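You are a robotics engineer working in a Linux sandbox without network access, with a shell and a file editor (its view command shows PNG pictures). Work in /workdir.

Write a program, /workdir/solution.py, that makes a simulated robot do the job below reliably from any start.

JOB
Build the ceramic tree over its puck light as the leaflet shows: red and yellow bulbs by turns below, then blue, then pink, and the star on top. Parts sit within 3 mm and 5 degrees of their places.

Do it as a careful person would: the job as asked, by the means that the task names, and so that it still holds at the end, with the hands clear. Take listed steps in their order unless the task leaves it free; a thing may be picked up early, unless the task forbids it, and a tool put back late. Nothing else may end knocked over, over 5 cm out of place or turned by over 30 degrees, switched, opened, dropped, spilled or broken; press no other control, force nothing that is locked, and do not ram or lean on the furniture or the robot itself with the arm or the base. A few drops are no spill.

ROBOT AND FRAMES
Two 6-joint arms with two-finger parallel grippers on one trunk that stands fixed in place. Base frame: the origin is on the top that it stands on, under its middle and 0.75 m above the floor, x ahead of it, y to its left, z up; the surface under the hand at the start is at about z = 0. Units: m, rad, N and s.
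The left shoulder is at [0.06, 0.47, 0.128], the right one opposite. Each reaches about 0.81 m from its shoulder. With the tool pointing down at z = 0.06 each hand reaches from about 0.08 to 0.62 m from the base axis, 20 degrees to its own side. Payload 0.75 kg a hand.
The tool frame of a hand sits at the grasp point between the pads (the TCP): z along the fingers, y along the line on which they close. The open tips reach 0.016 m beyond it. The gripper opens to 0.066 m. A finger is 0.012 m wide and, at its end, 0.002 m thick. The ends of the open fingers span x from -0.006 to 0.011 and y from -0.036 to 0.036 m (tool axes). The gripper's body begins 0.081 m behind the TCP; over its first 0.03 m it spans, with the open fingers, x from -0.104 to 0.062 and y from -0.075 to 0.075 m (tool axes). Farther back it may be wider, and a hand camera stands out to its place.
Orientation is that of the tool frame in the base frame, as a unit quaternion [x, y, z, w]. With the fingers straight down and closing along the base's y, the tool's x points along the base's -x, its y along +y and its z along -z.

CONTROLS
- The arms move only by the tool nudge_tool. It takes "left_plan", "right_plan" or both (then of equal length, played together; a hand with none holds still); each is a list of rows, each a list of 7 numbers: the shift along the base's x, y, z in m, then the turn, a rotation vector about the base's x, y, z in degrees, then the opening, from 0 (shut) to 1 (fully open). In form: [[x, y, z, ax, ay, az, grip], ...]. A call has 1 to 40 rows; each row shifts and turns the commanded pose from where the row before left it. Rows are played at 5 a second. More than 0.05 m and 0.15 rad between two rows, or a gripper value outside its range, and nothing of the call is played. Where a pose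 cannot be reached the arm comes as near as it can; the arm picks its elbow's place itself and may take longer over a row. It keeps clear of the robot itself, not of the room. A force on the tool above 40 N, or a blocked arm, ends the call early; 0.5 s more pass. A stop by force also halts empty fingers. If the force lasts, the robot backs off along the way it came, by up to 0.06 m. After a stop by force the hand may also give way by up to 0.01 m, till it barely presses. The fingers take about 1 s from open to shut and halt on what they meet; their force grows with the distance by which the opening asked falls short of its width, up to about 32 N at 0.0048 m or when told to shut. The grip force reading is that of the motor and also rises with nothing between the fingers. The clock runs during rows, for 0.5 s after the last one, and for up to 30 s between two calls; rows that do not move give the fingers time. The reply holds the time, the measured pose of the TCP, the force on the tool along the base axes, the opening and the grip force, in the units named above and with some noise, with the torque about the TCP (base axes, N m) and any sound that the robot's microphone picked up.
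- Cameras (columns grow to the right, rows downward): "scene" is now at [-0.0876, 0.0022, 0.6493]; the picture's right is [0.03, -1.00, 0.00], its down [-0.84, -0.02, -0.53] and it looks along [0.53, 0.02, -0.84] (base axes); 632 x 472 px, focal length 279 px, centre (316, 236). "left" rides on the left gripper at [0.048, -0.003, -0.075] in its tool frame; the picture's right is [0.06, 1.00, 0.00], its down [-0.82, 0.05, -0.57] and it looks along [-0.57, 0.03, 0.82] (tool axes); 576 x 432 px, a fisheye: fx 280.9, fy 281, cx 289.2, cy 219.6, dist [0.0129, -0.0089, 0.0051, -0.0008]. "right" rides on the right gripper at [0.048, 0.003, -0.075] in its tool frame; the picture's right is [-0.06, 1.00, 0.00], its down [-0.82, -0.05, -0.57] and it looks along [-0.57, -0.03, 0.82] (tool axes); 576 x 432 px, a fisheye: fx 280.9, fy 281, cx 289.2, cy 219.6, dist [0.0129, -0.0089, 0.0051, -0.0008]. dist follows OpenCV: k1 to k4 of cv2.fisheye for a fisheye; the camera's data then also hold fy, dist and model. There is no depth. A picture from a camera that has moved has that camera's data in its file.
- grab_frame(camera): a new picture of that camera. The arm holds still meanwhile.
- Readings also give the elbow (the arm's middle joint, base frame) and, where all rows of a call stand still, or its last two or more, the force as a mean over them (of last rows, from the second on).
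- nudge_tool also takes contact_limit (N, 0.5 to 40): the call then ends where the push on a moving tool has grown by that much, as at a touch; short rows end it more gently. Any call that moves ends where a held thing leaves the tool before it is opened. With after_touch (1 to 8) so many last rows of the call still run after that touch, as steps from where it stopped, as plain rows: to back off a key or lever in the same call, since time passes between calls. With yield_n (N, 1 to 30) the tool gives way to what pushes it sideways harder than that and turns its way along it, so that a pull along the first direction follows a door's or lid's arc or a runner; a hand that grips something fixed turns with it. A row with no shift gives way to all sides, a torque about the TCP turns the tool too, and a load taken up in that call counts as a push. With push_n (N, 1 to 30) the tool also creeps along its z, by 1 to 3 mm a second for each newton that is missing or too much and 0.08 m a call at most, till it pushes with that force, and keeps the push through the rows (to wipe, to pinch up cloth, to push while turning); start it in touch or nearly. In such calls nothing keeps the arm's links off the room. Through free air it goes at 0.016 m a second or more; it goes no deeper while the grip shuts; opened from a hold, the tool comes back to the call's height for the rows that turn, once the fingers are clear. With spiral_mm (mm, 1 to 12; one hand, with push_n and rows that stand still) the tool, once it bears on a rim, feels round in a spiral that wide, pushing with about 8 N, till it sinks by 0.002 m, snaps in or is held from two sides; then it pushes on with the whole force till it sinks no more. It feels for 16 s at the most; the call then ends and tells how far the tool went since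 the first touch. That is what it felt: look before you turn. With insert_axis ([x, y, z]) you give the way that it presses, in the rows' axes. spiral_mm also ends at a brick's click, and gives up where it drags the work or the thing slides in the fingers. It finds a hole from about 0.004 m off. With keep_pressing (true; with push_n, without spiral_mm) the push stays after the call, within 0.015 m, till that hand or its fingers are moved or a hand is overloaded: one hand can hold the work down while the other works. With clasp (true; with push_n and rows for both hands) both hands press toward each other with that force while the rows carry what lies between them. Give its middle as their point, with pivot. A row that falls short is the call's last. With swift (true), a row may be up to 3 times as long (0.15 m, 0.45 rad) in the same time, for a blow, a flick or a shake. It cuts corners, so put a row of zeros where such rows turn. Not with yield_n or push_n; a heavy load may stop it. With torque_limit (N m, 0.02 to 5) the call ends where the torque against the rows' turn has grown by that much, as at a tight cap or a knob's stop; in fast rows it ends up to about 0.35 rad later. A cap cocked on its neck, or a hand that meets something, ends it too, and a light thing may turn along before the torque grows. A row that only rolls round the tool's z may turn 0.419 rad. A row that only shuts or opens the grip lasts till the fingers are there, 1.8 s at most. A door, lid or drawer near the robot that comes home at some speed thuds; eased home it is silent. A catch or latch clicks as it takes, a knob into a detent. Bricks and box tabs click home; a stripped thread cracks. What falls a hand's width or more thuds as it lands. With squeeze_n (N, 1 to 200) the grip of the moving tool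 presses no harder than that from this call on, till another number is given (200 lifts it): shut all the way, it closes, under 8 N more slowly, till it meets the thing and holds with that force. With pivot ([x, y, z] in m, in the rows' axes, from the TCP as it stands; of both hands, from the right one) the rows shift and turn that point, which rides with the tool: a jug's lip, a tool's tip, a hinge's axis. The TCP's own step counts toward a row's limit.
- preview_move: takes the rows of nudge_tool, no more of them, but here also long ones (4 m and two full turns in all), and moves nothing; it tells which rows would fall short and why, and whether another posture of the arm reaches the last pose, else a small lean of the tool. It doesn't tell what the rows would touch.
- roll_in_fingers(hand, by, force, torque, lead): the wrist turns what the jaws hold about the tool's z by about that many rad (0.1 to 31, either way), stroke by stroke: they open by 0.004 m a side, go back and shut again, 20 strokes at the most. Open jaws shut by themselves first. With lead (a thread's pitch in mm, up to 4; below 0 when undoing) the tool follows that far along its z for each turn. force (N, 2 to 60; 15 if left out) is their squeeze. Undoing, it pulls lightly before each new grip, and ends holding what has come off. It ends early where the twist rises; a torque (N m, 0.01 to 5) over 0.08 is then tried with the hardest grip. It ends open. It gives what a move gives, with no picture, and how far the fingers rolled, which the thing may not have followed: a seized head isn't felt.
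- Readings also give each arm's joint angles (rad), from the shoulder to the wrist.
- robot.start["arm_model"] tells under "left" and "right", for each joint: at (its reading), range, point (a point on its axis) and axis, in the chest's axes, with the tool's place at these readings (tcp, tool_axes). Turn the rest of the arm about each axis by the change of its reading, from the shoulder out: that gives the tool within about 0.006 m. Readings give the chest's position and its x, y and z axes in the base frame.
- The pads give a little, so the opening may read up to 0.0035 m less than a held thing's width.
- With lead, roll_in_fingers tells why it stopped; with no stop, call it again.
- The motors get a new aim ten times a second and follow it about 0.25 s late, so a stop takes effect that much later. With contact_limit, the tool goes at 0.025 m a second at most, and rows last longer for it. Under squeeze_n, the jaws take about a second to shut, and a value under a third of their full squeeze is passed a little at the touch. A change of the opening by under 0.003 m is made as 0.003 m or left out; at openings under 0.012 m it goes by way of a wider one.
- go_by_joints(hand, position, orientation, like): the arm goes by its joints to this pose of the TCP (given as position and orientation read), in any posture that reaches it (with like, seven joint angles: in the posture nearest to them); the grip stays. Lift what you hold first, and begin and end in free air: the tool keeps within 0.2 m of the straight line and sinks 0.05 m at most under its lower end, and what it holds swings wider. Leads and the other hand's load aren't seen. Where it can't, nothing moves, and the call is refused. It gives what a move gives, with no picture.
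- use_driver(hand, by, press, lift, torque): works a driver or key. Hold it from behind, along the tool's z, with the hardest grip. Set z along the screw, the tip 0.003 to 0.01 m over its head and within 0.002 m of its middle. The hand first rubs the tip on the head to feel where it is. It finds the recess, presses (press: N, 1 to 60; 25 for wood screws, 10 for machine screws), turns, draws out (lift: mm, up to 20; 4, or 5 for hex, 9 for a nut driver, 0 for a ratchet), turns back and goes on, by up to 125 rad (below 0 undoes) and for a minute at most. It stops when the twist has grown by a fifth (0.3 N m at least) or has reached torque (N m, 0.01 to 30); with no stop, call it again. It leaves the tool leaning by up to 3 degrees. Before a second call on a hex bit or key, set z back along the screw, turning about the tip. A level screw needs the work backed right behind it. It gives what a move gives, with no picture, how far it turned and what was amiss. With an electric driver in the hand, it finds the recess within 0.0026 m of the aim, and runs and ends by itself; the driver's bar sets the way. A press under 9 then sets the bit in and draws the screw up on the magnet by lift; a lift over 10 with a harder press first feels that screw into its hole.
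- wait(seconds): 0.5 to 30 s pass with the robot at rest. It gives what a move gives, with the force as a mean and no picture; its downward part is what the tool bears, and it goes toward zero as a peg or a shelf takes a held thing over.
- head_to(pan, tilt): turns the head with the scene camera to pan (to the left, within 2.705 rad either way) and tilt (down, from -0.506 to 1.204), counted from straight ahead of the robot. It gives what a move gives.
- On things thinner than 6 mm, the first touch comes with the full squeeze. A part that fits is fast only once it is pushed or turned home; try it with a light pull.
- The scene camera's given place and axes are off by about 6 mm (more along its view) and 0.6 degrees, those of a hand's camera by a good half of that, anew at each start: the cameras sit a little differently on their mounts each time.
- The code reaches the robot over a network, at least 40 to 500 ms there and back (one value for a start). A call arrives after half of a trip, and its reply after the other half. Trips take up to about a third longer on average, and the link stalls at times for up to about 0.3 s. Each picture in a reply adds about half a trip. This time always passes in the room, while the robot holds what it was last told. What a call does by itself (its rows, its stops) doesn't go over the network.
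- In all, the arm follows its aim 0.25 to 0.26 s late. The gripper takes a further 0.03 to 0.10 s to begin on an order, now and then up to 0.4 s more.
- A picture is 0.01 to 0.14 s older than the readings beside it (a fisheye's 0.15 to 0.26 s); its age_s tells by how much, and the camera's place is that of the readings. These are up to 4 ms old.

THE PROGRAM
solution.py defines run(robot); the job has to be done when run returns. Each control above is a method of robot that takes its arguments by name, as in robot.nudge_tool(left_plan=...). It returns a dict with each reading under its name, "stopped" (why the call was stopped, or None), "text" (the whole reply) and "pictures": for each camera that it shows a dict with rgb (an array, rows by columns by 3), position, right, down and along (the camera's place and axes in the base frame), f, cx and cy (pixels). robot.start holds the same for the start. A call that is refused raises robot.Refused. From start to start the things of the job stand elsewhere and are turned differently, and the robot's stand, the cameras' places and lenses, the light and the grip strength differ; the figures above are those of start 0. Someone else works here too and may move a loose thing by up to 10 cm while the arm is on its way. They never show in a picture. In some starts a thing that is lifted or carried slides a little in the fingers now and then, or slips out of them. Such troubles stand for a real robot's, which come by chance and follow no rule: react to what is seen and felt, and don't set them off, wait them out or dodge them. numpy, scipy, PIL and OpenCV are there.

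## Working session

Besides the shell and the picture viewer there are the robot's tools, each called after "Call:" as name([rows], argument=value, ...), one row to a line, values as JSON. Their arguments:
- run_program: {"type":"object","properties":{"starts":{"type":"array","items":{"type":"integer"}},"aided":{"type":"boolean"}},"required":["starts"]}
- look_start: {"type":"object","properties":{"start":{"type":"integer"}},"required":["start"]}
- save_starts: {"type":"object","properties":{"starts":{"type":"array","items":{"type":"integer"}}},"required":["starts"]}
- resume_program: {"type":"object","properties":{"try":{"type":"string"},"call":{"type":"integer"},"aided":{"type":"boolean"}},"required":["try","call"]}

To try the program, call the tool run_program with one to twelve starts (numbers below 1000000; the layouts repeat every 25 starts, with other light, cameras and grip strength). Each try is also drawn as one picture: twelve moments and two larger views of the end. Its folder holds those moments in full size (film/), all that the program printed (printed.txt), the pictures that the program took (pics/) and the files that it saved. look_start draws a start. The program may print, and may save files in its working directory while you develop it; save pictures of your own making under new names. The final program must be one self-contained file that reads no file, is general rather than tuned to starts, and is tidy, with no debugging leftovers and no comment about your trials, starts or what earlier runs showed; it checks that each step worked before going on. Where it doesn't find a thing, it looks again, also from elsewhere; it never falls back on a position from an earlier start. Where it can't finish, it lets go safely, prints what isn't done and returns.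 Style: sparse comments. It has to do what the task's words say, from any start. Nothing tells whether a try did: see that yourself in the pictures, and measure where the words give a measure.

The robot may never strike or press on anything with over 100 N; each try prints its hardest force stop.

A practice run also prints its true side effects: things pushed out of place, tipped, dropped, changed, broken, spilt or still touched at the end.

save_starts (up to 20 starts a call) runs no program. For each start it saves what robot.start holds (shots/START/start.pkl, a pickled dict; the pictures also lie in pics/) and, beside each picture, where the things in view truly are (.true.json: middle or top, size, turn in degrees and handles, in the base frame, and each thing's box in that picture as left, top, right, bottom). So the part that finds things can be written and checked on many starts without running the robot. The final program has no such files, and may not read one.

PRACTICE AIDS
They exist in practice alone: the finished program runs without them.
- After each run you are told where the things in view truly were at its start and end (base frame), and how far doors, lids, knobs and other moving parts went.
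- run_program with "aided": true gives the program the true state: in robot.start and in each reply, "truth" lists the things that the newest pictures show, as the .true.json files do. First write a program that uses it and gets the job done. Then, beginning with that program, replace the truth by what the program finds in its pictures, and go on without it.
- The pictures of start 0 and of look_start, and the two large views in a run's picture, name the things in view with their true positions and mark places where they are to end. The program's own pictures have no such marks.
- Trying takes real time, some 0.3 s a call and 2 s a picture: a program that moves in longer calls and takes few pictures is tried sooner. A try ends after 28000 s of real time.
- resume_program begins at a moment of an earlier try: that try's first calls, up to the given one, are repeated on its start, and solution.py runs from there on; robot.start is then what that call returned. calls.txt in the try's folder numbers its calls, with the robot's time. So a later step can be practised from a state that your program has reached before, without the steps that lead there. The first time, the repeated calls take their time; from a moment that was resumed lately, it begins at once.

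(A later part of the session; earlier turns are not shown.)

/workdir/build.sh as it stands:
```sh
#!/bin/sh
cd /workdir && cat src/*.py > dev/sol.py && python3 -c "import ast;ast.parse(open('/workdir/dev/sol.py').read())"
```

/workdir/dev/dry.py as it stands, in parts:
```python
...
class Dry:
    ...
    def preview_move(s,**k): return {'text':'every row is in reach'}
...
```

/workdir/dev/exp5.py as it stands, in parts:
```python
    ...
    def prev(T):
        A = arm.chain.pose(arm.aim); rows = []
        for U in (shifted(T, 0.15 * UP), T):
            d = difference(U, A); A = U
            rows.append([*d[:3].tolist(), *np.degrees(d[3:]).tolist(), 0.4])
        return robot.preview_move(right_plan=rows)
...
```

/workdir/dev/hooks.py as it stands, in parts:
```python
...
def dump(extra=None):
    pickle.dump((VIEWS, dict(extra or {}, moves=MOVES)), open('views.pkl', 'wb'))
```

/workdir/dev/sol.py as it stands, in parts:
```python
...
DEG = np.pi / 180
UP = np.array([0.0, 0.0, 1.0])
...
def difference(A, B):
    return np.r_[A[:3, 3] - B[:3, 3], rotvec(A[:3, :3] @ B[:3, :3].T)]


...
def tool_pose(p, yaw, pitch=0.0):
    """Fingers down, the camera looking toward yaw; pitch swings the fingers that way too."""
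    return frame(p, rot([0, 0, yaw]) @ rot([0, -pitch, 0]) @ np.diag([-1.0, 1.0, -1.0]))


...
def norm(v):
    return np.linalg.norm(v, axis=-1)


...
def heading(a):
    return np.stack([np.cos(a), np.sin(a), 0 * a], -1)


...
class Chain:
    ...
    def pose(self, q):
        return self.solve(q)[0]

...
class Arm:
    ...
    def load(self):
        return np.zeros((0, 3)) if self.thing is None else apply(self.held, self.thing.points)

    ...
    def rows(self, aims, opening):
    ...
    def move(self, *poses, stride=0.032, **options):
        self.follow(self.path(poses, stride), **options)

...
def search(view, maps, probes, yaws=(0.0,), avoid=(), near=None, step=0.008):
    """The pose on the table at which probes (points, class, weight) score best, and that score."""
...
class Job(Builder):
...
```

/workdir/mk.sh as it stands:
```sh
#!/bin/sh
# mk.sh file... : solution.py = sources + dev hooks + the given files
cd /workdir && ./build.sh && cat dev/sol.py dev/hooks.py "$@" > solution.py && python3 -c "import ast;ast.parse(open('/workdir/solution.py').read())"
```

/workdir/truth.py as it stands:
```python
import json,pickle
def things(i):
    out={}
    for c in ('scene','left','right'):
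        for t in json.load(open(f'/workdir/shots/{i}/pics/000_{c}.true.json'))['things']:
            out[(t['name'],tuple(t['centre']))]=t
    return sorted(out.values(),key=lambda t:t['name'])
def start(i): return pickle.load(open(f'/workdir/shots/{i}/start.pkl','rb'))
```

```bash
cd /workdir; grep -v "^left\|^right_\|^chest\|^head" runs/013_start24/printed.txt | cut -c1-700 | head -12; python3 -c "
import pickle
for p,t,r,x in pickle.load(open('runs/013_start24/prev.pkl','rb')):
    if 'short' in x and r>0.11 or r==0.23 and t==0: print(p,t,r,x.replace('\n',' | ')[:170])"
```

```text
{'stopped': None, 'text': "right hand would fall short: row 2 (row 2: the arm would meet the robot's body; short by 0.009 m and 0.0 rad; no clear posture reaches the last pose from here; it does with the tool turned by [-0.262, 0.052, 0.0] rad about the base axes)", 'right hand would fall short': "row 2 (row 2: the arm would meet the robot's body; short by 0.009 m and 0.0 rad; no clear posture reaches the last pose from here; it does with the tool turned by [-0.262, 0.052, 0.0] rad about the base axes)"}
{'stopped': None, 'text': 'every row is in reach', 'every row is in reach': ''}
time: 23.6
right joints allow a turn about the tool's z of: [2.967, -2.967]
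time: 25.4
right joints allow a turn about the tool's z of: [0.175, 0.0]
['stopped', 'text', 'time', 'left_position', 'left_orientation', 'left_wrist_force', 'left_wrist_torque', 'left_gripper_width', 'left_gripper_force', 'left_joint angles', 'left_elbow', 'right_position', 'right_orientation', 'right_wrist_force', 'right_wrist_torque', 'right_gripper_width', 'right_gripper_force', 'right_joint angles', 'right_elbow', "right joints allow a turn about the tool's z of", 'chest position', 'chest axes', 'head pan, tilt', 'pictures']
time: 26.8
time: 27.7
[0.247, -0.3515, 0.1457] 28.8
0 0 0.12 right hand would fall short: row 2 (row 2: the arm would meet the robot's body; short by 0.065 m and 0.0 rad; no clear posture reaches the last pose from here)
0 0 0.23 every row is in reach
0 45 0.12 right hand would fall short: row 2 (row 2: the arm would meet the robot's body; short by 0.067 m and 0.0 rad; no clear posture reaches the last pose from here)
0 45 0.14 right hand would fall short: row 2 (row 2: the arm would meet the robot's body; short by 0.067 m and 0.0 rad; no clear posture reaches the last pose from here)
0 45 0.16 right hand would fall short: row 2 (row 2: the arm would meet the robot's body; short by 0.032 m and 0.0 rad; no clear posture reaches the last pose from here; it does wi
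0 90 0.12 right hand would fall short: row 2 (row 2: the arm would meet the robot's body; short by 0.066 m and 0.0 rad; no clear posture reaches the last pose from here)
0 90 0.14 right hand would fall short: row 2 (row 2: the arm would meet the robot's body; short by 0.064 m and 0.0 rad; no clear posture reaches the last pose from here)
0 90 0.16 right hand would fall short: row 2 (row 2: the arm would meet the robot's body; short by 0.045 m and 0.0 rad; no clear posture reaches the last pose from here; it does wi
0 135 0.12 right hand would fall short: row 2 (row 2: the arm would meet the robot's body; short by 0.066 m and 0.0 rad; no clear posture reaches the last pose from here)
0 135 0.14 right hand would fall short: row 2 (row 2: the arm would meet the robot's body; short by 0.064 m and 0.0 rad; no clear posture reaches the last pose from here)
0 135 0.16 right hand would fall short: row 2 (row 2: the arm would meet the robot's body; short by 0.025 m and 0.0 rad; no clear posture reaches the last pose from here; it does wi
0 170 0.12 right hand would fall short: row 1, 2 (row 1: joint 6 at its end (1 is at the shoulder); short by 0.029 m and 0.332 rad; no clear posture reaches the last pose from here)
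0 170 0.14 right hand would fall short: row 1, 2 (row 1: joint 6 at its end (1 is at the shoulder); short by 0.025 m and 0.297 rad; another posture of the arm reaches the last pose)
0 170 0.16 right hand would fall short: row 1, 2 (row 1: joint 6 at its end (1 is at the shoulder); short by 0.022 m and 0.297 rad; another posture of the arm reaches the last pose)
0 170 0.18 right hand would fall short: row 1, 2 (row 1: joint 6 at its end (1 is at the shoulder); short by 0.021 m and 0.297 rad; another posture of the arm reaches the last pose)
0 170 0.2 right hand would fall short: row 1, 2 (row 1: joint 6 at its end (1 is at the shoulder); short by 0.019 m and 0.297 rad; another posture of the arm reaches the last pose)
0 170 0.23 right hand would fall short: row 1, 2 (row 1: joint 6 at its end (1 is at the shoulder); short by 0.018 m and 0.297 rad; another posture of the arm reaches the last pose)
-20 0 0.12 right hand would fall short: row 2 (row 2: the arm would meet the robot's body; short by 0.064 m and 0.0 rad; no clear posture reaches the last pose from here)
-20 0 0.23 every row is in reach
-20 45 0.12 right hand would fall short: row 2 (row 2: the arm would meet the robot's body; short by 0.067 m and 0.0 rad; no clear posture reaches the last pose from here)
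-20 45 0.14 right hand would fall short: row 2 (row 2: the arm would meet the robot's body; short by 0.066 m and 0.0 rad; no clear posture reaches the last pose from here)
-20 90 0.12 right hand would fall short: row 2 (row 2: the arm would meet the robot's body; short by 0.064 m and 0.0 rad; no clear posture reaches the last pose from here)
-20 90 0.14 right hand would fall short: row 2 (row 2: the arm would meet the robot's body; short by 0.064 m and 0.0 rad; no clear posture reaches the last pose from here)
-20 90 0.16 right hand would fall short: row 2 (row 2: the arm would meet the robot's body; short by 0.048 m and 0.0 rad; no clear posture reaches the last pose from here; it does wi
-20 135 0.12 right hand would fall short: row 2 (row 2: the arm would meet the robot's body; short by 0.074 m and 0.0 rad; no clear posture reaches the last pose from here)
-20 135 0.14 right hand would fall short: row 2 (row 2: the arm would meet the robot's body; short by 0.058 m and 0.0 rad; no clear posture reaches the last pose from here)
-20 135 0.16 right hand would fall short: row 2 (row 2: the arm would meet the robot's body; short by 0.039 m and 0.0 rad; no clear posture reaches the last pose from here; it does wi
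-20 135 0.18 right hand would fall short: row 2 (row 2: the arm would meet the robot's body; short by 0.017 m and 0.0 rad; no clear posture reaches the last pose from here; it does wi
-20 170 0.12 right hand would fall short: row 1, 2 (row 1: joint 6 at its end (1 is at the shoulder); short by 0.035 m and 0.401 rad; no clear posture reaches the last pose from here)
-20 170 0.14 right hand would fall short: row 1, 2 (row 1: joint 6 at its end (1 is at the shoulder); short by 0.031 m and 0.384 rad; no clear posture reaches the last pose from here;
-20 170 0.16 right hand would fall short: row 1, 2 (row 1: joint 6 at its end (1 is at the shoulder); short by 0.026 m and 0.349 rad; no clear posture reaches the last pose from here;
-20 170 0.18 right hand would fall short: row 1, 2 (row 1: joint 6 at its end (1 is at the shoulder); short by 0.025 m and 0.349 rad; no clear posture reaches the last pose from here;
-20 170 0.2 right hand would fall short: row 1, 2 (row 1: joint 6 at its end (1 is at the shoulder); short by 0.021 m and 0.314 rad; no clear posture reaches the last pose from here;
-20 170 0.23 right hand would fall short: row 1, 2 (row 1: joint 6 at its end (1 is at the shoulder); short by 0.018 m and 0.314 rad; another posture of the arm reaches the last pose)
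20 0 0.12 right hand would fall short: row 2 (row 2: the arm would meet the robot's body; short by 0.058 m and 0.0 rad; no clear posture reaches the last pose from here)
20 0 0.14 right hand would fall short: row 2 (row 2: the arm would meet the robot's body; short by 0.027 m and 0.0 rad; no clear posture reaches the last pose from here; it does wi
20 0 0.23 every row is in reach
20 45 0.12 right hand would fall short: row 2 (row 2: the arm would meet the robot's body; short by 0.069 m and 0.0 rad; no clear posture reaches the last pose from here)
20 45 0.14 right hand would fall short: row 2 (row 2: the arm would meet the robot's body; short by 0.069 m and 0.0 rad; no clear posture reaches the last pose from here)
20 45 0.16 right hand would fall short: row 2 (row 2: the arm would meet the robot's body; short by 0.043 m and 0.0 rad; no clear posture reaches the last pose from here; it does wi
20 45 0.18 right hand would fall short: row 2 (row 2: the arm would meet the robot's body; short by 0.02 m and 0.0 rad; no clear posture reaches the last pose from here; it does wit
20 90 0.12 right hand would fall short: row 2 (row 2: the arm would meet the robot's body; short by 0.067 m and 0.0 rad; no clear posture reaches the last pose from here)
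20 90 0.14 right hand would fall short: row 2 (row 2: the arm would meet the robot's body; short by 0.067 m and 0.0 rad; no clear posture reaches the last pose from here)
20 90 0.16 right hand would fall short: row 2 (row 2: the arm would meet the robot's body; short by 0.045 m and 0.0 rad; no clear posture reaches the last pose from here; it does wi
20 135 0.12 right hand would fall short: row 2 (row 2: the arm would meet the robot's body; short by 0.068 m and 0.0 rad; no clear posture reaches the last pose from here)
20 135 0.14 right hand would fall short: row 2 (row 2: the arm would meet the robot's body; short by 0.064 m and 0.0 rad; no clear posture reaches the last pose from here)
20 170 0.12 right hand would fall short: row 1, 2 (row 1: joint 6 at its end (1 is at the shoulder); short by 0.025 m and 0.279 rad; no clear posture reaches the last pose from here)
20 170 0.14 right hand would fall short: row 1, 2 (row 1: joint 6 at its end (1 is at the shoulder); short by 0.023 m and 0.279 rad; another posture of the arm reaches the last pose)
20 170 0.16 right hand would fall short: row 1, 2 (row 1: joint 6 at its end (1 is at the shoulder); short by 0.021 m and 0.262 rad; another posture of the arm reaches the last pose)
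20 170 0.18 right hand would fall short: row 1, 2 (row 1: joint 6 at its end (1 is at the shoulder); short by 0.02 m and 0.262 rad; another posture of the arm reaches the last pose)
20 170 0.2 right hand would fall short: row 1, 2 (row 1: joint 6 at its end (1 is at the shoulder); short by 0.018 m and 0.262 rad; another posture of the arm reaches the last pose)
20 170 0.23 right hand would fall short: row 1, 2 (row 1: joint 6 at its end (1 is at the shoulder); short by 0.016 m and 0.262 rad; another posture of the arm reaches the last pose)
```

```bash
cd /workdir; cat > dev/exp5.py <<'EOF'

def run(robot):
    job = Job(robot); arm = job.right
    out = []
    def prev(poses):
        A = arm.chain.pose(arm.aim); rows = []
        for U in poses:
            d = difference(U, A); A = U
            rows.append([*d[:3].tolist(), *np.degrees(d[3:]).tolist(), 0.4])
        out.append((poses, robot.preview_move(right_plan=rows)['text']))
    S = arm.chain.shoulder * [1, 1, 0]
    for az, zs, pitches in ((35, (0.018, 0.035, 0.07, 0.12), (-35, -20, 0, 20, 45)), (90, (0.03,), (-20, 0, 45)), (0, (0.03,), (0,))):
        az = np.array(az * DEG)
        arm.move(tool_pose(S + 0.28 * heading(az) + 0.2 * UP, az))
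        for z in zs:
            for pitch in pitches:
                for turn in range(-150, 151, 30):
                    prev([tool_pose(S + r * heading(az) + z * UP, az + turn * DEG, pitch * DEG) for r in np.arange(0.26, 0.07, -0.005)])
    az = np.array(75 * DEG)
    arm.move(tool_pose(S + 0.32 * heading(az) + 0.2 * UP, az))
    for d in (-100, -70, -40, -10):
        for pitch in (0, 25):
            for turn in range(-150, 151, 30):
                prev([tool_pose(r * heading(np.array(d * DEG)) + 0.03 * UP, az + turn * DEG, pitch * DEG) for r in np.arange(0.22, 0.035, -0.005)])
    pickle.dump(out, open('prev.pkl', 'wb'))
EOF
./mk.sh dev/exp5.py; python3 -c "
from truth import *
import numpy as np
for i in range(25):
    o=[]
    for x in things(i):
        c=np.array(x['centre'][:2]); a=np.linalg.norm(c-[0.06,-0.47]); b=np.linalg.norm(c); l=np.linalg.norm(c-[0.06,0.47])
        if a<0.2 or b<0.17 or l<0.25: o.append('%s%s S%.3f M%.3f'%(x['name'].split()[0],'(L)' if x.get('tilt',0)>45 else '',min(a,l),b))
    print(i,'; '.join(o))"
```

```text
0 
1 
2 blue S0.131 M0.435; red S0.161 M0.358; yellow S0.188 M0.370
3 blue S0.163 M0.358; puck S0.347 M0.159; red(L) S0.183 M0.366
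4 blue S0.344 M0.150; blue(L) S0.138 M0.423; puck S0.444 M0.088
5 blue S0.146 M0.464
6 blue S0.192 M0.431
7 blue(L) S0.125 M0.382; red S0.180 M0.353; red S0.374 M0.134
8 
9 blue(L) S0.137 M0.367; small S0.188 M0.293
10 large S0.245 M0.419
11 blue S0.152 M0.408; large S0.228 M0.333; puck S0.417 M0.157; red S0.182 M0.370; yellow S0.176 M0.302
12 blue S0.172 M0.470; large S0.221 M0.346
13 blue S0.169 M0.471
14 blue S0.144 M0.441; puck S0.460 M0.127; red S0.192 M0.327
15 blue S0.176 M0.330; puck S0.474 M0.131
16 blue S0.150 M0.389; puck S0.461 M0.161; red S0.349 M0.139
17 blue S0.150 M0.381
18 
19 blue S0.125 M0.402; large S0.230 M0.336; puck S0.449 M0.115; red S0.184 M0.340
20 blue S0.181 M0.324; red S0.173 M0.375; red S0.429 M0.153
21 blue S0.127 M0.365; puck S0.460 M0.125
22 blue S0.117 M0.382; red S0.194 M0.284; red S0.412 M0.148
23 blue(L) S0.148 M0.467; puck S0.397 M0.138
24 blue S0.378 M0.104; blue S0.166 M0.331; puck S0.409 M0.149
```

Call:
run_program(starts=[24])

```text
start 24: the program ran to its end; ended at 82 s after 356 calls; force stops 0; side effects: none; picture: runs/014_start24/film.png
truly, at the start (base frame, m): puck light middle [0.133, 0.068, 0.018], turned -19.0 degrees; large tree tier middle [0.346, 0.302, 0.038], turned -104.0 degrees; red peg bulb middle [0.057, -0.265, 0.019], turned 176.0 degrees; yellow peg bulb middle [0.342, -0.387, 0.026], turned -62.0 degrees; red peg bulb middle [0.3, -0.149, 0.019], turned -67.0 degrees; yellow peg bulb middle [0.34, -0.293, 0.026], turned -62.0 degrees; red peg bulb middle [0.283, -0.275, 0.026], turned -62.0 degrees; yellow peg bulb middle [0.3, -0.218, 0.026], turned -62.0 degrees; medium tree tier middle [0.429, 0.094, 0.034], turned -65.0 degrees; blue peg bulb middle [0.048, -0.092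, 0.019], turned 68.0 degrees; blue peg bulb middle [0.322, -0.349, 0.026], turned -62.0 degrees; blue peg bulb middle [0.359, -0.33, 0.026], turned -62.0 degrees; blue peg bulb middle [0.263, -0.238, 0.026], turned -62.0 degrees; blue peg bulb middle [0.112, -0.312, 0.019], turned -26.0 degrees; small tree tier middle [0.448, -0.121, 0.034], turned 108.0 degrees; pink peg bulb middle [0.32, -0.256, 0.026], turned -62.0 degrees
truly, at the end (base frame, m): puck light middle [0.133, 0.068, 0.018], turned -19.0 degrees; large tree tier middle [0.346, 0.302, 0.038], turned -104.0 degrees; red peg bulb middle [0.057, -0.265, 0.019], turned 176.0 degrees; yellow peg bulb middle [0.342, -0.387, 0.026], turned -62.0 degrees; red peg bulb middle [0.3, -0.149, 0.019], turned -67.0 degrees; yellow peg bulb middle [0.34, -0.293, 0.026], turned -62.0 degrees; red peg bulb middle [0.283, -0.275, 0.026], turned -62.0 degrees; yellow peg bulb middle [0.3, -0.218, 0.026], turned -62.0 degrees; medium tree tier middle [0.429, 0.094, 0.034], turned -65.0 degrees; blue peg bulb middle [0.048, -0.092, 0.019], turned 68.0 degrees; blue peg bulb middle [0.322, -0.349, 0.026], turned -62.0 degrees; blue peg bulb middle [0.359, -0.33, 0.026], turned -62.0 degrees; blue peg bulb middle [0.263, -0.238, 0.026], turned -62.0 degrees; blue peg bulb middle [0.112, -0.312, 0.019], turned -26.0 degrees; small tree tier middle [0.448, -0.121, 0.034], turned 108.0 degrees; pink peg bulb middle [0.32, -0.256, 0.026], turned -62.0 degrees
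```

```bash
cd /workdir/dev; cat > t20.py <<'EOF'
from h import *
import re
D=pickle.load(open('/workdir/runs/014_start24/prev.pkl','rb'))
R=[]
for poses,text in D:
    m=re.search(r'\(row (\d+): ([^;]*);',text)
    R.append((poses,int(m.group(1))-1 if m else len(poses),m.group(2)[:22] if m else ''))
S=np.array([0.06,-0.47,0])
k=0
for az,zs,ps in ((35,(18,35,70,120),(-35,-20,0,20,45)),(90,(30,),(-20,0,45)),(0,(30,),(0,))):
  for z in zs:
    for p in ps:
        print('az',az,'z',z,'pitch',p,' '.join('%4d%s'%(260-5*n,'' if 'meet' in w else w[:1] or '-') for _,n,w in R[k:k+11])); k+=11
for d in (-100,-70,-40,-10):
    for p in (0,25):
        print('mast dir',d,'pitch',p,' '.join('%4d%s'%(220-5*n,'' if 'meet' in w else w[:1] or '-') for _,n,w in R[k:k+11])); k+=11
print(set(w for _,_,w in R))
EOF
python3 t20.py
```

```text
az 35 z 18 pitch -35  235  210  175  155  135  115  135  155  170  205  230
az 35 z 18 pitch -20  220  185  175  170  135  115  135  165  175  185  215
az 35 z 18 pitch 0  155  180  175  180  155  130  160  180  175  175  155
az 35 z 18 pitch 20  135  165  175  190  180  205  185  185  175  165  135
az 35 z 18 pitch 45  130  150  175  210  215  260t  220  210  170  150  130
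az 35 z 35 pitch -35  235  190  170  155  140  125  140  155  170  190  230
az 35 z 35 pitch -20  175  185  170  165  140  120  140  160  170  185  175
az 35 z 35 pitch 0  150  175  170  175  155  125  155  175  170  175  150
az 35 z 35 pitch 20  135  165  170  190  175  150  175  185  170  160  135
az 35 z 35 pitch 45  140  150  170  210  200  260t  200  205  170  150  135
az 35 z 70 pitch -35  170  170  160  155  140  125  140  155  160  170  170
az 35 z 70 pitch -20  145  160  160  155  140  120  140  155  160  160  140
az 35 z 70 pitch 0  140  155  160  160  140  120  140  160  160  155  135
az 35 z 70 pitch 20  135  155  160  165  145  120  145  160  160  155  135
az 35 z 70 pitch 45  140  150  160  180  170  170  165  175  160  150  140
az 35 z 120 pitch -35  125  110   95   95   75   70-   80   90  105  120  130
az 35 z 120 pitch -20   95   90   95   95   80   70-   80   90   95  105   95
az 35 z 120 pitch 0   75   90   95   90   80   70-   85   95   95   85   75
az 35 z 120 pitch 20   75   90  100  105  100   70-   95   95  100   90   75
az 35 z 120 pitch 45   75   95  110  130  155  140t  150  115  100   95   75
az 90 z 30 pitch -20  170  175  165  150  130  115  140  160  165  180  185
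az 90 z 30 pitch 0  155  170  165  170  145  130  160  170  165  165  145
az 90 z 30 pitch 45  130  150  170  210  205  210  210  195  165  140  120
az 0 z 30 pitch 0  155  165  165  170  160  135  155  165  165  165  155
mast dir -100 pitch 0  220j   90   95   95   75  125  125   90   95   95   75
mast dir -100 pitch 25  220j  110   95   90   70   65   65   85   95  110   95
mast dir -70 pitch 0   75   70   95   95   95   75  115  115   90   95   95
mast dir -70 pitch 25  120  100  105   95   90   70   55   65   85   95  110
mast dir -40 pitch 0   75   70   70   90   95   95   75  110  105   90   95
mast dir -40 pitch 25   95  120   95  110   95   90   70   50   65   85   95
mast dir -10 pitch 0   95   80   70   70   95   95   95   75  110   90   90
mast dir -10 pitch 25  105   95  120  100  105  100   90   70   50   65   85
{'the arm would meet the', '', 'joint 6 at its end (1 ', "the arm can't take tha"}
```

```bash
cd /workdir; cat > dev/exp5.py <<'EOF'

def run(robot):
    job = Job(robot); arm = job.right
    def prev(poses):
        A = arm.chain.pose(arm.aim); rows = []
        for U in poses:
            d = difference(U, A); A = U
            rows.append([*d[:3].tolist(), *np.degrees(d[3:]).tolist(), 0.4])
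        return robot.preview_move(right_plan=rows)['text']
    import re
    S = arm.chain.shoulder * [1, 1, 0]
    for az, w in ((55, 0.066), (55, 0.028), (20, 0.028)):
        az = np.array(az * DEG)
        arm.move(tool_pose(S + 0.28 * heading(az) + 0.2 * UP, az), opening=w, rest=5)
        for z in (0.017, 0.03, 0.04, 0.05, 0.07):
            o = []
            for turn, pitch in ((0, 0), (0, -10), (0, -15), (0, -20), (0, -28), (0, -35), (10, -20), (20, -20), (90, 0)):
                rs = np.arange(0.14, 0.10, -0.0011) + 0.045 * (turn == 90)
                m = re.search(r'\(row (\d+)', prev([tool_pose(S + r * heading(az) + z * UP, az + turn * DEG, pitch * DEG) for r in rs]))
                o.append(round(1000 * rs[int(m.group(1)) - 1 if m else -1]))
            print(np.degrees(az).round(), w, z, o)
    print(prev([tool_pose(S + r * heading(az) + 0.03 * UP, az, 0) for r in (0.2, 0.09, 0.2, 0.15, 0.135, 0.11, 0.135)]))
EOF
./mk.sh dev/exp5.py; python3 -c "
from truth import *
import numpy as np
for i in range(25):
    for x in things(i):
        c=np.array(x['centre'][:2])-[0.06,-0.47]; a=np.linalg.norm(c)
        if a<0.15: print(i,x['name'],round(a,3),round(np.degrees(np.arctan2(c[1],c[0]))),x.get('tilt'),x['yaw'],x['centre'][2])"
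```

```text
2 blue peg bulb 0.131 32 0 -55.0 0.019
4 blue peg bulb 0.138 37 90 -51.0 0.006
5 blue peg bulb 0.146 20 0 -35.0 0.019
7 blue peg bulb 0.125 60 90 -4.0 0.006
9 blue peg bulb 0.137 64 90 163.0 0.006
14 blue peg bulb 0.144 29 0 -115.0 0.019
16 blue peg bulb 0.15 50 0 -23.0 0.019
19 blue peg bulb 0.125 49 0 -14.0 0.019
21 blue peg bulb 0.127 71 0 -31.0 0.019
22 blue peg bulb 0.117 64 0 -71.0 0.019
23 blue peg bulb 0.148 19 90 4.0 0.006
```

Call:
run_program(starts=[22])

```text
start 22: the program ran to its end; ended at 20 s after 139 calls; force stops 0; side effects: none; picture: runs/015_start22/film.png
truly, at the start (base frame, m): puck light middle [0.169, 0.089, 0.018], turned 126.0 degrees; large tree tier middle [0.221, 0.244, 0.038], turned 79.0 degrees; red peg bulb middle [0.069, -0.276, 0.019], turned 5.0 degrees; yellow peg bulb middle [0.265, -0.369, 0.026], turned -90.0 degrees; red peg bulb middle [0.133, -0.065, 0.019], turned -10.0 degrees; yellow peg bulb middle [0.412, -0.179, 0.019], turned 50.0 degrees; red peg bulb middle [0.265, -0.243, 0.026], turned -90.0 degrees; yellow peg bulb middle [0.375, -0.145, 0.019], turned 4.0 degrees; medium tree tier middle [0.427, 0.142, 0.034], turned -84.0 degrees; blue peg bulb middle [0.105, -0.172, 0.019], turned -93.0 degrees; blue peg bulb middle [0.265, -0.327, 0.026], turned -90.0 degrees; blue peg bulb middle [0.442, -0.311, 0.019], turned 112.0 degrees; blue peg bulb middle [0.199, -0.064, 0.019], turned 149.0 degrees; blue peg bulb middle [0.112, -0.365, 0.019], turned -71.0 degrees; small tree tier middle [0.457, -0.064, 0.034], turned 162.0 degrees; pink peg bulb middle [0.36, -0.285, 0.019], turned 139.0 degrees
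truly, at the end (base frame, m): puck light middle [0.169, 0.089, 0.018], turned 126.0 degrees; large tree tier middle [0.221, 0.244, 0.038], turned 79.0 degrees; red peg bulb middle [0.069, -0.276, 0.019], turned 5.0 degrees; yellow peg bulb middle [0.265, -0.369, 0.026], turned -90.0 degrees; red peg bulb middle [0.133, -0.065, 0.019], turned -10.0 degrees; yellow peg bulb middle [0.412, -0.179, 0.019], turned 50.0 degrees; red peg bulb middle [0.265, -0.243, 0.026], turned -90.0 degrees; yellow peg bulb middle [0.375, -0.145, 0.019], turned 4.0 degrees; medium tree tier middle [0.427, 0.142, 0.034], turned -84.0 degrees; blue peg bulb middle [0.105, -0.172, 0.019], turned -93.0 degrees; blue peg bulb middle [0.265, -0.327, 0.026], turned -90.0 degrees; blue peg bulb middle [0.442, -0.311, 0.019], turned 112.0 degrees; blue peg bulb middle [0.199, -0.064, 0.019], turned 149.0 degrees; blue peg bulb middle [0.112, -0.365, 0.019], turned -71.0 degrees; small tree tier middle [0.457, -0.064, 0.034], turned 162.0 degrees; pink peg bulb middle [0.36, -0.285, 0.019], turned 139.0 degrees
55.0 0.066 0.017 [137, 128, 122, 120, 119, 118, 114, 119, 172]
55.0 0.066 0.03 [136, 125, 122, 124, 124, 125, 117, 121, 171]
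55.0 0.066 0.04 [128, 122, 124, 126, 127, 128, 119, 124, 169]
55.0 0.066 0.05 [127, 122, 124, 126, 127, 128, 119, 124, 165]
55.0 0.066 0.07 [122, 122, 125, 126, 127, 128, 119, 124, 155]
55.0 0.028 0.017 [140, 131, 127, 124, 122, 121, 120, 122, 153]
55.0 0.028 0.03 [139, 129, 125, 126, 126, 127, 122, 125, 152]
55.0 0.028 0.04 [132, 126, 126, 128, 129, 130, 125, 127, 150]
55.0 0.028 0.05 [130, 125, 127, 128, 129, 130, 125, 127, 145]
55.0 0.028 0.07 [126, 125, 127, 128, 129, 130, 125, 127, 145]
20.0 0.028 0.017 [140, 132, 128, 124, 124, 122, 128, 133, 153]
20.0 0.028 0.03 [140, 130, 126, 126, 127, 128, 129, 132, 152]
20.0 0.028 0.04 [132, 126, 127, 128, 130, 131, 131, 133, 150]
20.0 0.028 0.05 [130, 126, 127, 128, 130, 131, 131, 133, 147]
20.0 0.028 0.07 [127, 126, 127, 128, 130, 131, 131, 133, 145]
right hand would fall short: row 2, 3, 5, 6, 7 (row 2: the arm would meet the robot's body; short by 0.054 m and 0.0 rad; no clear posture reaches the last pose from here; it does with the tool turned by [-0.244, 0.105, 0.0] rad about the base axes)
```

```bash
cd /workdir; sed -n 375,450p runs/012_start4/log.txt | grep -v drift | cut -c1-200; echo ......; sed -n 415,475p runs/012_start0/log.txt | grep -v drift | cut -c1-200
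```

```text
 view 50 look_at/inspect left 354.8
  note_holes ('medium tier', True, 8, array([291.2, 129.6,  -0.4,  -0. ,   0. ,  27.1]), array([-0.6, -0.1,  0.1,  1.3,  1.9,  2.5]))
  sight ('medium tier', True, array([291.2, 129.6,  -0.4,  -0. ,   0. ,  27.1]), 'moved', array([-6. , -2.5, -0.4, -0. ,  0. , 27.1]))
  plan ('medium tier', np.float64(1.09), 'left', 20)
   move travel l [289.6 131.2 101.7] err [-1.3 -0.1 -3.5  0.5  0.4  0.2] w 46.7 F [ 1.9 -2.2  0.3] 357.4  
 view 51 pick/install left 357.4
  note_holes ('medium tier', True, 4, array([291.2, 129.7,  -0.4,  -0. ,   0.1,  27.1]), array([-0.6, -0.1,  0.1,  1.3,  1.9,  2.4]))
  sight ('medium tier', True, array([291.2, 129.7,  -0.4,  -0. ,   0.1,  27.1]), 'moved', array([-0. ,  0.1, -0. , -0. ,  0. , -0.1]))
   move settle l [290.4 132.4  96.6] err [-0.5  1.1  0.4 -0.3 -0.  -0.3] w 46.7 F [ 0.7 -0.9 -0.1] 358.7  
   move pick l [290.2 132.5  75.7] err [-0.7  1.1  1.6 -0.3 -0.1  0.1] w 46.7 F [ 0.1 -0.5  0.3] 360.3  
   move settle l [291.8 129.8  70. ] err [ 0.8 -1.6 -0.1 -0.4 -0.3  0.1] w 46.7 F [-0.5 -0.1  0.4] 361.7  
   move settle l [291.6 129.9  70.9] err [ 0.6 -1.5  0.8 -0.3 -0.2 -0.1] w 46.7 F [-0.7  1.1  0.1] 362.9  
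   move pick l [291.5 130.   71. ] err [0. 0. 0. 0. 0. 0.] w 30.8 F [0.  0.3 1. ] 364.3  
   move pick l [290.8 131.5  78. ] err [-0.2  0.1 -4.2  0.1  0.3  0.2] w 30.8 F [ 1.5 -0.2 -2.5] 365.7  
   move pick l [291.5 130.1 104. ] err [ 0.5 -1.4 -1.2  0.1  0.2  0.1] w 30.8 F [ 0.5 -0.6 -2.4] 367.4  
 view 52 install/fit_tier left 367.4
  measure_held (True, 'grip point', array([ 3.6,  0.1, 10.7]), 'change', array([-0.5,  0.3,  0. , -0.1, -0.3,  0.1]))
   move travel l [290.1 130.9 229.7] err [-11.8 181.6  30.6   1.   -0.7 -20.8] w 0.0 F [ 1.2 -0.2 -1.8] 369.3  stopped in row 5 (left hand): the held thing left the tool; the commanded pose is now the
TROUBLE the left arm was stopped: stopped in row 5 (left hand): the held thing left the tool; the commanded pose is now the measured one
   move recover l [290.  130.7 229.9] err [0. 0. 0. 0. 0. 0.] w 0.0 F [-0.2  0.2 -1.4] 370.1  
   move recover l [290.  130.8 229.9] err [0. 0. 0. 0. 0. 0.] w 15.9 F [ 0.4  0.2 -0.4] 371.1  
STEP fit_tier ['medium tier']
   move travel l [296.1 122.6 152.2] err [-0.9  2.5  8.9 -0.5 -1.2 -0.2] w 65.9 F [-1.8  2.6 -1. ] 373.1  
 view 53 look_at/inspect left 373.1
  note_holes ('medium tier', True, 11, array([292.4, 128.4,  -0.2,  -0. ,   0. ,  19.8]), array([-0.6, -0.1,  0.1,  1.3,  1.9,  2.4]))
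  sight ('medium tier', True, array([292.4, 128.4,  -0.2,  -0. ,   0. ,  19.8]), 'moved', array([ 2.2, -1.7, -0.2, -0. ,  0. , -7.4]))
  plan ('medium tier', np.float64(1.09), 'left', 20)
   move travel l [291.5 126.7 105.4] err [ 0.5 -2.5  0.   0.  -0.   0. ] w 47.0 F [ 0.6 -1.4  0.2] 375.6  
 view 54 pick/install left 375.6
  note_holes ('medium tier', True, 2, array([292.4, 128.1,  -0.2,  -0. ,   0. ,  19.8]), array([-0.6, -0.2,  0.1,  1.3,  1.9,  2.3]))
  sight ('medium tier', True, array([292.4, 128.1,  -0.2,  -0. ,   0. ,  19.8]), 'moved', array([ 0. , -0.2, -0. , -0. ,  0. , -0. ]))
   move settle l [291.2 128.8  98.4] err [ 0.2 -0.2  2.1 -0.3 -0.3  0. ] w 47.0 F [ 0.6 -1.3  1.2] 377.2  
   move settle l [290.9 129.2  95.3] err [-0.1  0.2 -1.   0.1  0.1  0. ] w 47.0 F [0.4 1.3 0.7] 378.5  
   move pick l [290.8 128.6  75.4] err [-0.2 -0.3  1.  -0.1  0.1  0.2] w 47.0 F [ 1.5 -2.2  0.6] 380.1  
   move settle l [289.5 129.6  69.6] err [-1.5  0.6 -0.7 -0.1 -0.  -0.1] w 47.0 F [-0.9  2.1 -0.1] 381.3  
   move settle l [290.5 127.9  70.3] err [-0.4 -1.  -0.1  0.   0.1 -0.2] w 47.0 F [-0.6  0.7 -0.2] 382.5  
   move pick l [290.7 128.   70.3] err [0. 0. 0. 0. 0. 0.] w 30.8 F [-0.8  0.4  0.3] 383.9  
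   move pick l [291.1 128.5  80.3] err [ 0.1 -0.5 -2.   0.1 -0.  -0.2] w 30.8 F [-0.4 -0.5 -2.6] 385.2  
   move pick l [291.5 128.5 105.1] err [ 0.5 -0.5 -0.2 -0.1 -0.2 -0.2] w 30.8 F [ 0.3 -0.7 -3. ] 386.9  
 view 55 install/fit_tier left 386.9
  measure_held (True, 'grip point', array([ 1.9,  0. , 10.1]), 'change', array([-0.3,  0. , -0.3,  0. , -0. ,  0.2]))
   move travel l [305.1 -48.6 195.6] err [ 0.4 -1.3 -1.7  0.2  0.2  0. ] w 30.8 F [ 0.4  1.7 -3.5] 391.1  
 view 56 lower/install left 391.1
  measure_held (True, 'grip point', array([ 2.1,  0.1, 10.5]), 'change', array([ 0.2,  0.2,  0.4, -0.2, -0. , -0.1]))
   move lower l [305.4 -48.5 183.9] err [ 0.7 -1.1 -0.8 -0.1 -0.1  0.3] w 30.8 F [ 2.2 -5.2  0. ] 392.9  
   move settle l [304.  -48.  183.8] err [-0.7 -0.7  1.1 -0.1  0.1 -0.1] w 30.8 F [-0.7  1.1 -3.9] 394.1  
   move settle l [303.9 -47.5 183.9] err [-0.8 -0.1  1.2  0.   0.2 -0.1] w 30.8 F [ 0.5 -0.9 -3. ] 395.3  
   move settle l [303.9 -47.5 185.9] err [-0.8 -0.2  3.2 -0.1  0.2 -0.1] w 30.8 F [ 0.2 -2.  -2.3] 396.5  
   move settle l [304.6 -48.2 186.4] err [-0.1 -0.8  3.8 -0.3  0.  -0.1] w 30.8 F [ 1.7 -4.8  0.6] 397.7  
   move lower l [304.5 -46.7 162.8] err [-0.1  0.7  0.1 -0.2 -0.  -0. ] w 30.8 F [ 0.4 -0.9 -2.5] 400.3  
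  NOTE lowered medium tier [-0.1  0.6  0.1 -0.2 -0.  -0. ]
   move let_go l [304.4 -47.5 162.2] err [-0.2 -0.8 -0.6 -0.4 -0.  -0. ] w 30.8 F [ 0.1 -4.1 -0.8] 401.3  
   move let_go l [304.4 -47.5 162.1] err [0. 0. 0. 0. 0. 0.] w 42.9 F [ 1.4 -2.7  0.6] 402.5  
   move let_go l [304.7 -45.3 196.8] err [ 0.4  2.2 -0.3  0.   0.1  0.2] w 42.9 F [-1.7  2.  -1.7] 404.7  
 view 57 install/fit_tier left 404.7
  note_holes ('medium tier', True, 0, array([305.1, -49.2,  91.4,  -0. ,   0.3, 119.3]), array([-0.6, -0.2,  0.1,  1.3,  1.9,  2.3]))
  sight ('medium tier', True, array([305.1, -49.2,  91.4,  -0. ,   0.3, 119.3]), 'moved', array([-0.1, -0.3, -0.7, -0.2,  0.1, -0.8]))
   move travel l [341.5 451.8 302.2] err [ 1.6  0.5  2.2  0.1  0.1 -0.2] w 42.9 F [ 0.4 -0.1  1.2] 409.2  
   move travel r [303.2 -53.7 235.6] err [ 1.8  1.6  0.3 -0.  -0.3 -0. ] w 65.9 F [0.2 0.9 0.4] 412.8  
 view 58 look_at/fit_tier right 412.8
  note_holes ('medium tier', True, 5, array([305.2, -48.7,  91.3,  -0.1,   0.2, 119.3]), array([ 1.5,  0.2, -0.5, -3. ,  0.9,  2.8]))
  sight ('medium tier', True, array([305.2, -48.7,  91.3,  -0.1,   0.2, 119.3]), 'moved', array([ 0.2,  0.5, -0.1,  0. , -0. ,  0. ]))
   move travel r [309.9 -54.9 236.3] err [-0.1 -0.7  1.  -0.  -0.4  0. ] w 65.9 F [-0.1 -1.   0.2] 416.0  
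 view 59 look_at/fit_tier right 416.0
  note_holes ('medium tier', True, 3, array([305.4, -48.6,  91.2,  -0.2,   0.2, 119.2]), array([ 1.5,  0.3, -0.5, -3. ,  0.9,  2.8]))
  sight ('medium tier', True, array([305.4, -48.6,  91.2,  -0.2,   0.2, 119.2]), 'moved', array([ 0.1,  0. , -0.1, -0. , -0.1, -0.1]))
......
  sight ('medium tier', True, array([302.9, -50.4,  92.7,   0.3,   0.8, 119.6]), 'moved', array([-0.8, -1.3,  0.7, -0.5,  0.5, -0.9]))
   move travel l [340.4 451.3 296. ] err [ 0.4  0.1 -4.  -0.   0.6  0. ] w 42.9 F [-1.8 -0.2 -2. ] 467.9  
   move travel r [298.6 -56.9 236.9] err [-0.9 -0.4  0.3  0.1  0.1  0.3] w 66.1 F [-0.4 -1.3 -0.8] 471.9  
 view 55 look_at/fit_tier right 471.9
  note_holes ('medium tier', True, 19, array([302.5, -51. ,  91.7,  -0.1,   0.5, 119.9]), array([ 0.9,  0. ,  0.2, -1.9,  1.3, -1.3]))
  sight ('medium tier', True, array([302.5, -51. ,  91.7,  -0.1,   0.5, 119.9]), 'moved', array([-0.4, -0.6, -1. ,  0. , -0.3,  0.3]))
   move travel r [308.2 -53.8 235.8] err [ 1.   2.5  0.2  0.1  0.  -0.1] w 66.1 F [1.6 3.2 1.7] 476.0  
 view 56 look_at/fit_tier right 476.0
  note_holes ('medium tier', True, 14, array([303. , -50.5,  91.6,  -0.1,   0.3, 119.8]), array([ 0.8,  0.1,  0.1, -1.9,  1.4, -1.2]))
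  sight ('medium tier', True, array([303. , -50.5,  91.6,  -0.1,   0.3, 119.8]), 'moved', array([ 0.5,  0.5, -0.1,  0.1, -0.1, -0.1]))
   move travel r [295.5 -49.7 235. ] err [-0.4 -0.6 -0.5  0.1  0.1  0.1] w 66.1 F [ 0.1  0.9 -0.5] 482.2  
 view 57 look_at/fit_tier right 482.2
  note_holes ('medium tier', True, 14, array([303.4, -50.1,  91.4,   0. ,   0.2, 119.8]), array([ 0.8,  0.1,  0.1, -1.9,  1.5, -1.2]))
  sight ('medium tier', True, array([303.4, -50.1,  91.4,   0. ,   0.2, 119.8]), 'moved', array([ 0.4,  0.4, -0.2,  0.2,  0. ,  0. ]))
STEP fit_bulb ['medium tier', 'blue']
  plan ('blue bulb', np.float64(0.45), 'right', 0)
  plan ('blue bulb', np.float64(0.45), 'right', 0)
   move travel r [ 257.4 -201.3   72.1] err [-1.3 -0.6 -0.9 -0.   0.2  0.1] w 27.0 F [-0.3 -0.2  0.5] 488.2  
 view 58 pick/install right 488.2
   fit blue bulb 0.78 [1.5 0.9 0.8 0.  0.  0. ]
   fit blue bulb 0.79 [ 1.6  1.2 -0.   0.   0.   0. ]
  sight ('blue bulb', np.True_, array([ 259.2, -201.1,    7.5,    0. ,    0. ,    0. ]), 'moved', array([ 1.6,  1.2, -0. ,  0. ,  0. ,  0. ]))
   move settle r [ 260.2 -199.5   63.4] err [-0.1  0.  -0.6 -0.2  0.1 -0.2] w 27.0 F [-0.1  0.1  0.4] 490.7  
   move pick r [ 260.9 -198.9   42.4] err [ 0.6  0.6  0.4 -0.1 -0.1  0.2] w 27.0 F [ 0.9 -0.3 -0.4] 492.7  
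   move settle r [ 260.7 -199.1   38.2] err [ 0.4  0.4  0.2 -0.   0.1  0. ] w 27.0 F [ 0.2  1.1 -0.1] 494.3  
   move pick r [ 260.9 -198.7   38.1] err [0. 0. 0. 0. 0. 0.] w 11.8 F [0.2 0.4 2.1] 496.4  
   move pick r [ 260.8 -198.    49.9] err [ 0.5  1.5 -0.1  0.1 -0.3  0.2] w 11.8 F [ 0.1 -0.3 -1.4] 498.1  
   move pick r [ 260.7 -198.5   73.4] err [ 0.3  1.   0.4  0.  -0.2  0.2] w 11.8 F [ 0.7  0.9 -0.7] 499.8  
   move travel r [344.5  -3.4 158.3] err [-1.1  0.3  2.9  0.2 -0.1  0.1] w 11.8 F [ 0.4 -0.3  0.2] 505.3  
 view 59 lower/install right 505.3
  measure_held (True, 'grip point', array([ 1.4, -0.1, 11.2]), 'change', array([-4.9, -0.1,  0.3,  0. , -9.5, -0. ]))
  aim [ 0.  -0.4  0. ]
TROUBLE a pose is out of reach of the right arm
   move recover r [344.9  -2.7 158.1] err [0. 0. 0. 0. 0. 0.] w 11.8 F [1.8 2.9 0.9] 507.1  
   move travel r [174.1   2.7  68.7] err [-0.9 -0.5 -0.1  0.1  0.1  0.1] w 11.8 F [0.  2.5 1.4] 512.4  
   move set_down r [174.6   4.1  30.4] err [-0.3  0.9 -0.4 -0.3  0.2  0. ] w 11.8 F [1.  3.2 1.7] 515.3  
   move let_go r [174.6   4.   30.3] err [0. 0. 0. 0. 0. 0.] w 23.6 F [-0.3  1.8  0.5] 516.9  
   move let_go r [174.7   5.3  62.5] err [ 0.1  1.2 -2.7 -0.3  0.1 -0. ] w 23.6 F [ 0.4  0.9 -0.9] 519.4  
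STEP fit_bulb ['medium tier', 'blue']
   move travel r [178.9  12.2 104.2] err [ 1.   0.6 -1.8 -0.1 -0.   0. ] w 66.1 F [ 0.5  1.3 -0.4] 521.3  
 view 60 look_at/inspect right 521.3
  sight ('blue bulb', True, array([176.7,  14.3,   6.1, -66. ,  71.3,  66. ]), 'moved', array([  1.7,  14.3,   6.1, -66. ,  71.3,  66. ]))
  plan ('blue bulb', np.float64(1.01), 'left', 42)
  plan ('blue bulb', np.float64(0.81), 'left', 42)
  plan ('blue bulb', inf, None, None)
  plan ('blue bulb', inf, None, None)
  plan ('blue bulb', np.float64(0.8), 'left', 42)
  plan ('blue bulb', np.float64(0.8), 'left', 42)
   move travel r [ 337.7 -451.5  300.4] err [-2.3 -0.3  0.4  0.1  0.1  0.2] w 66.1 F [-1.9 -0.3 -2.9] 528.2  
   move travel l [178.4  40.8  51.7] err [-0.3  0.1 -1.3  0.2  0.3  0.1] w 27.7 F [-0.3  1.8 -0.4] 534.0  
 view 61 pick/install left 534.0
   fit blue bulb 0.77 [ 0.4 -1.1 -0.4 -0.   0.  -0.1]
  sight ('blue bulb', np.True_, array([176.7,  14.3,   6.1, -66. ,  71.3,  66. ]), 'moved', array([0., 0., 0., 0., 0., 0.]))
   move settle l [178.   38.7  46.7] err [-0.7 -2.   2.7 -0.3 -0.2  0.1] w 27.7 F [ 0.8 -0.7  0.5] 536.2  
```

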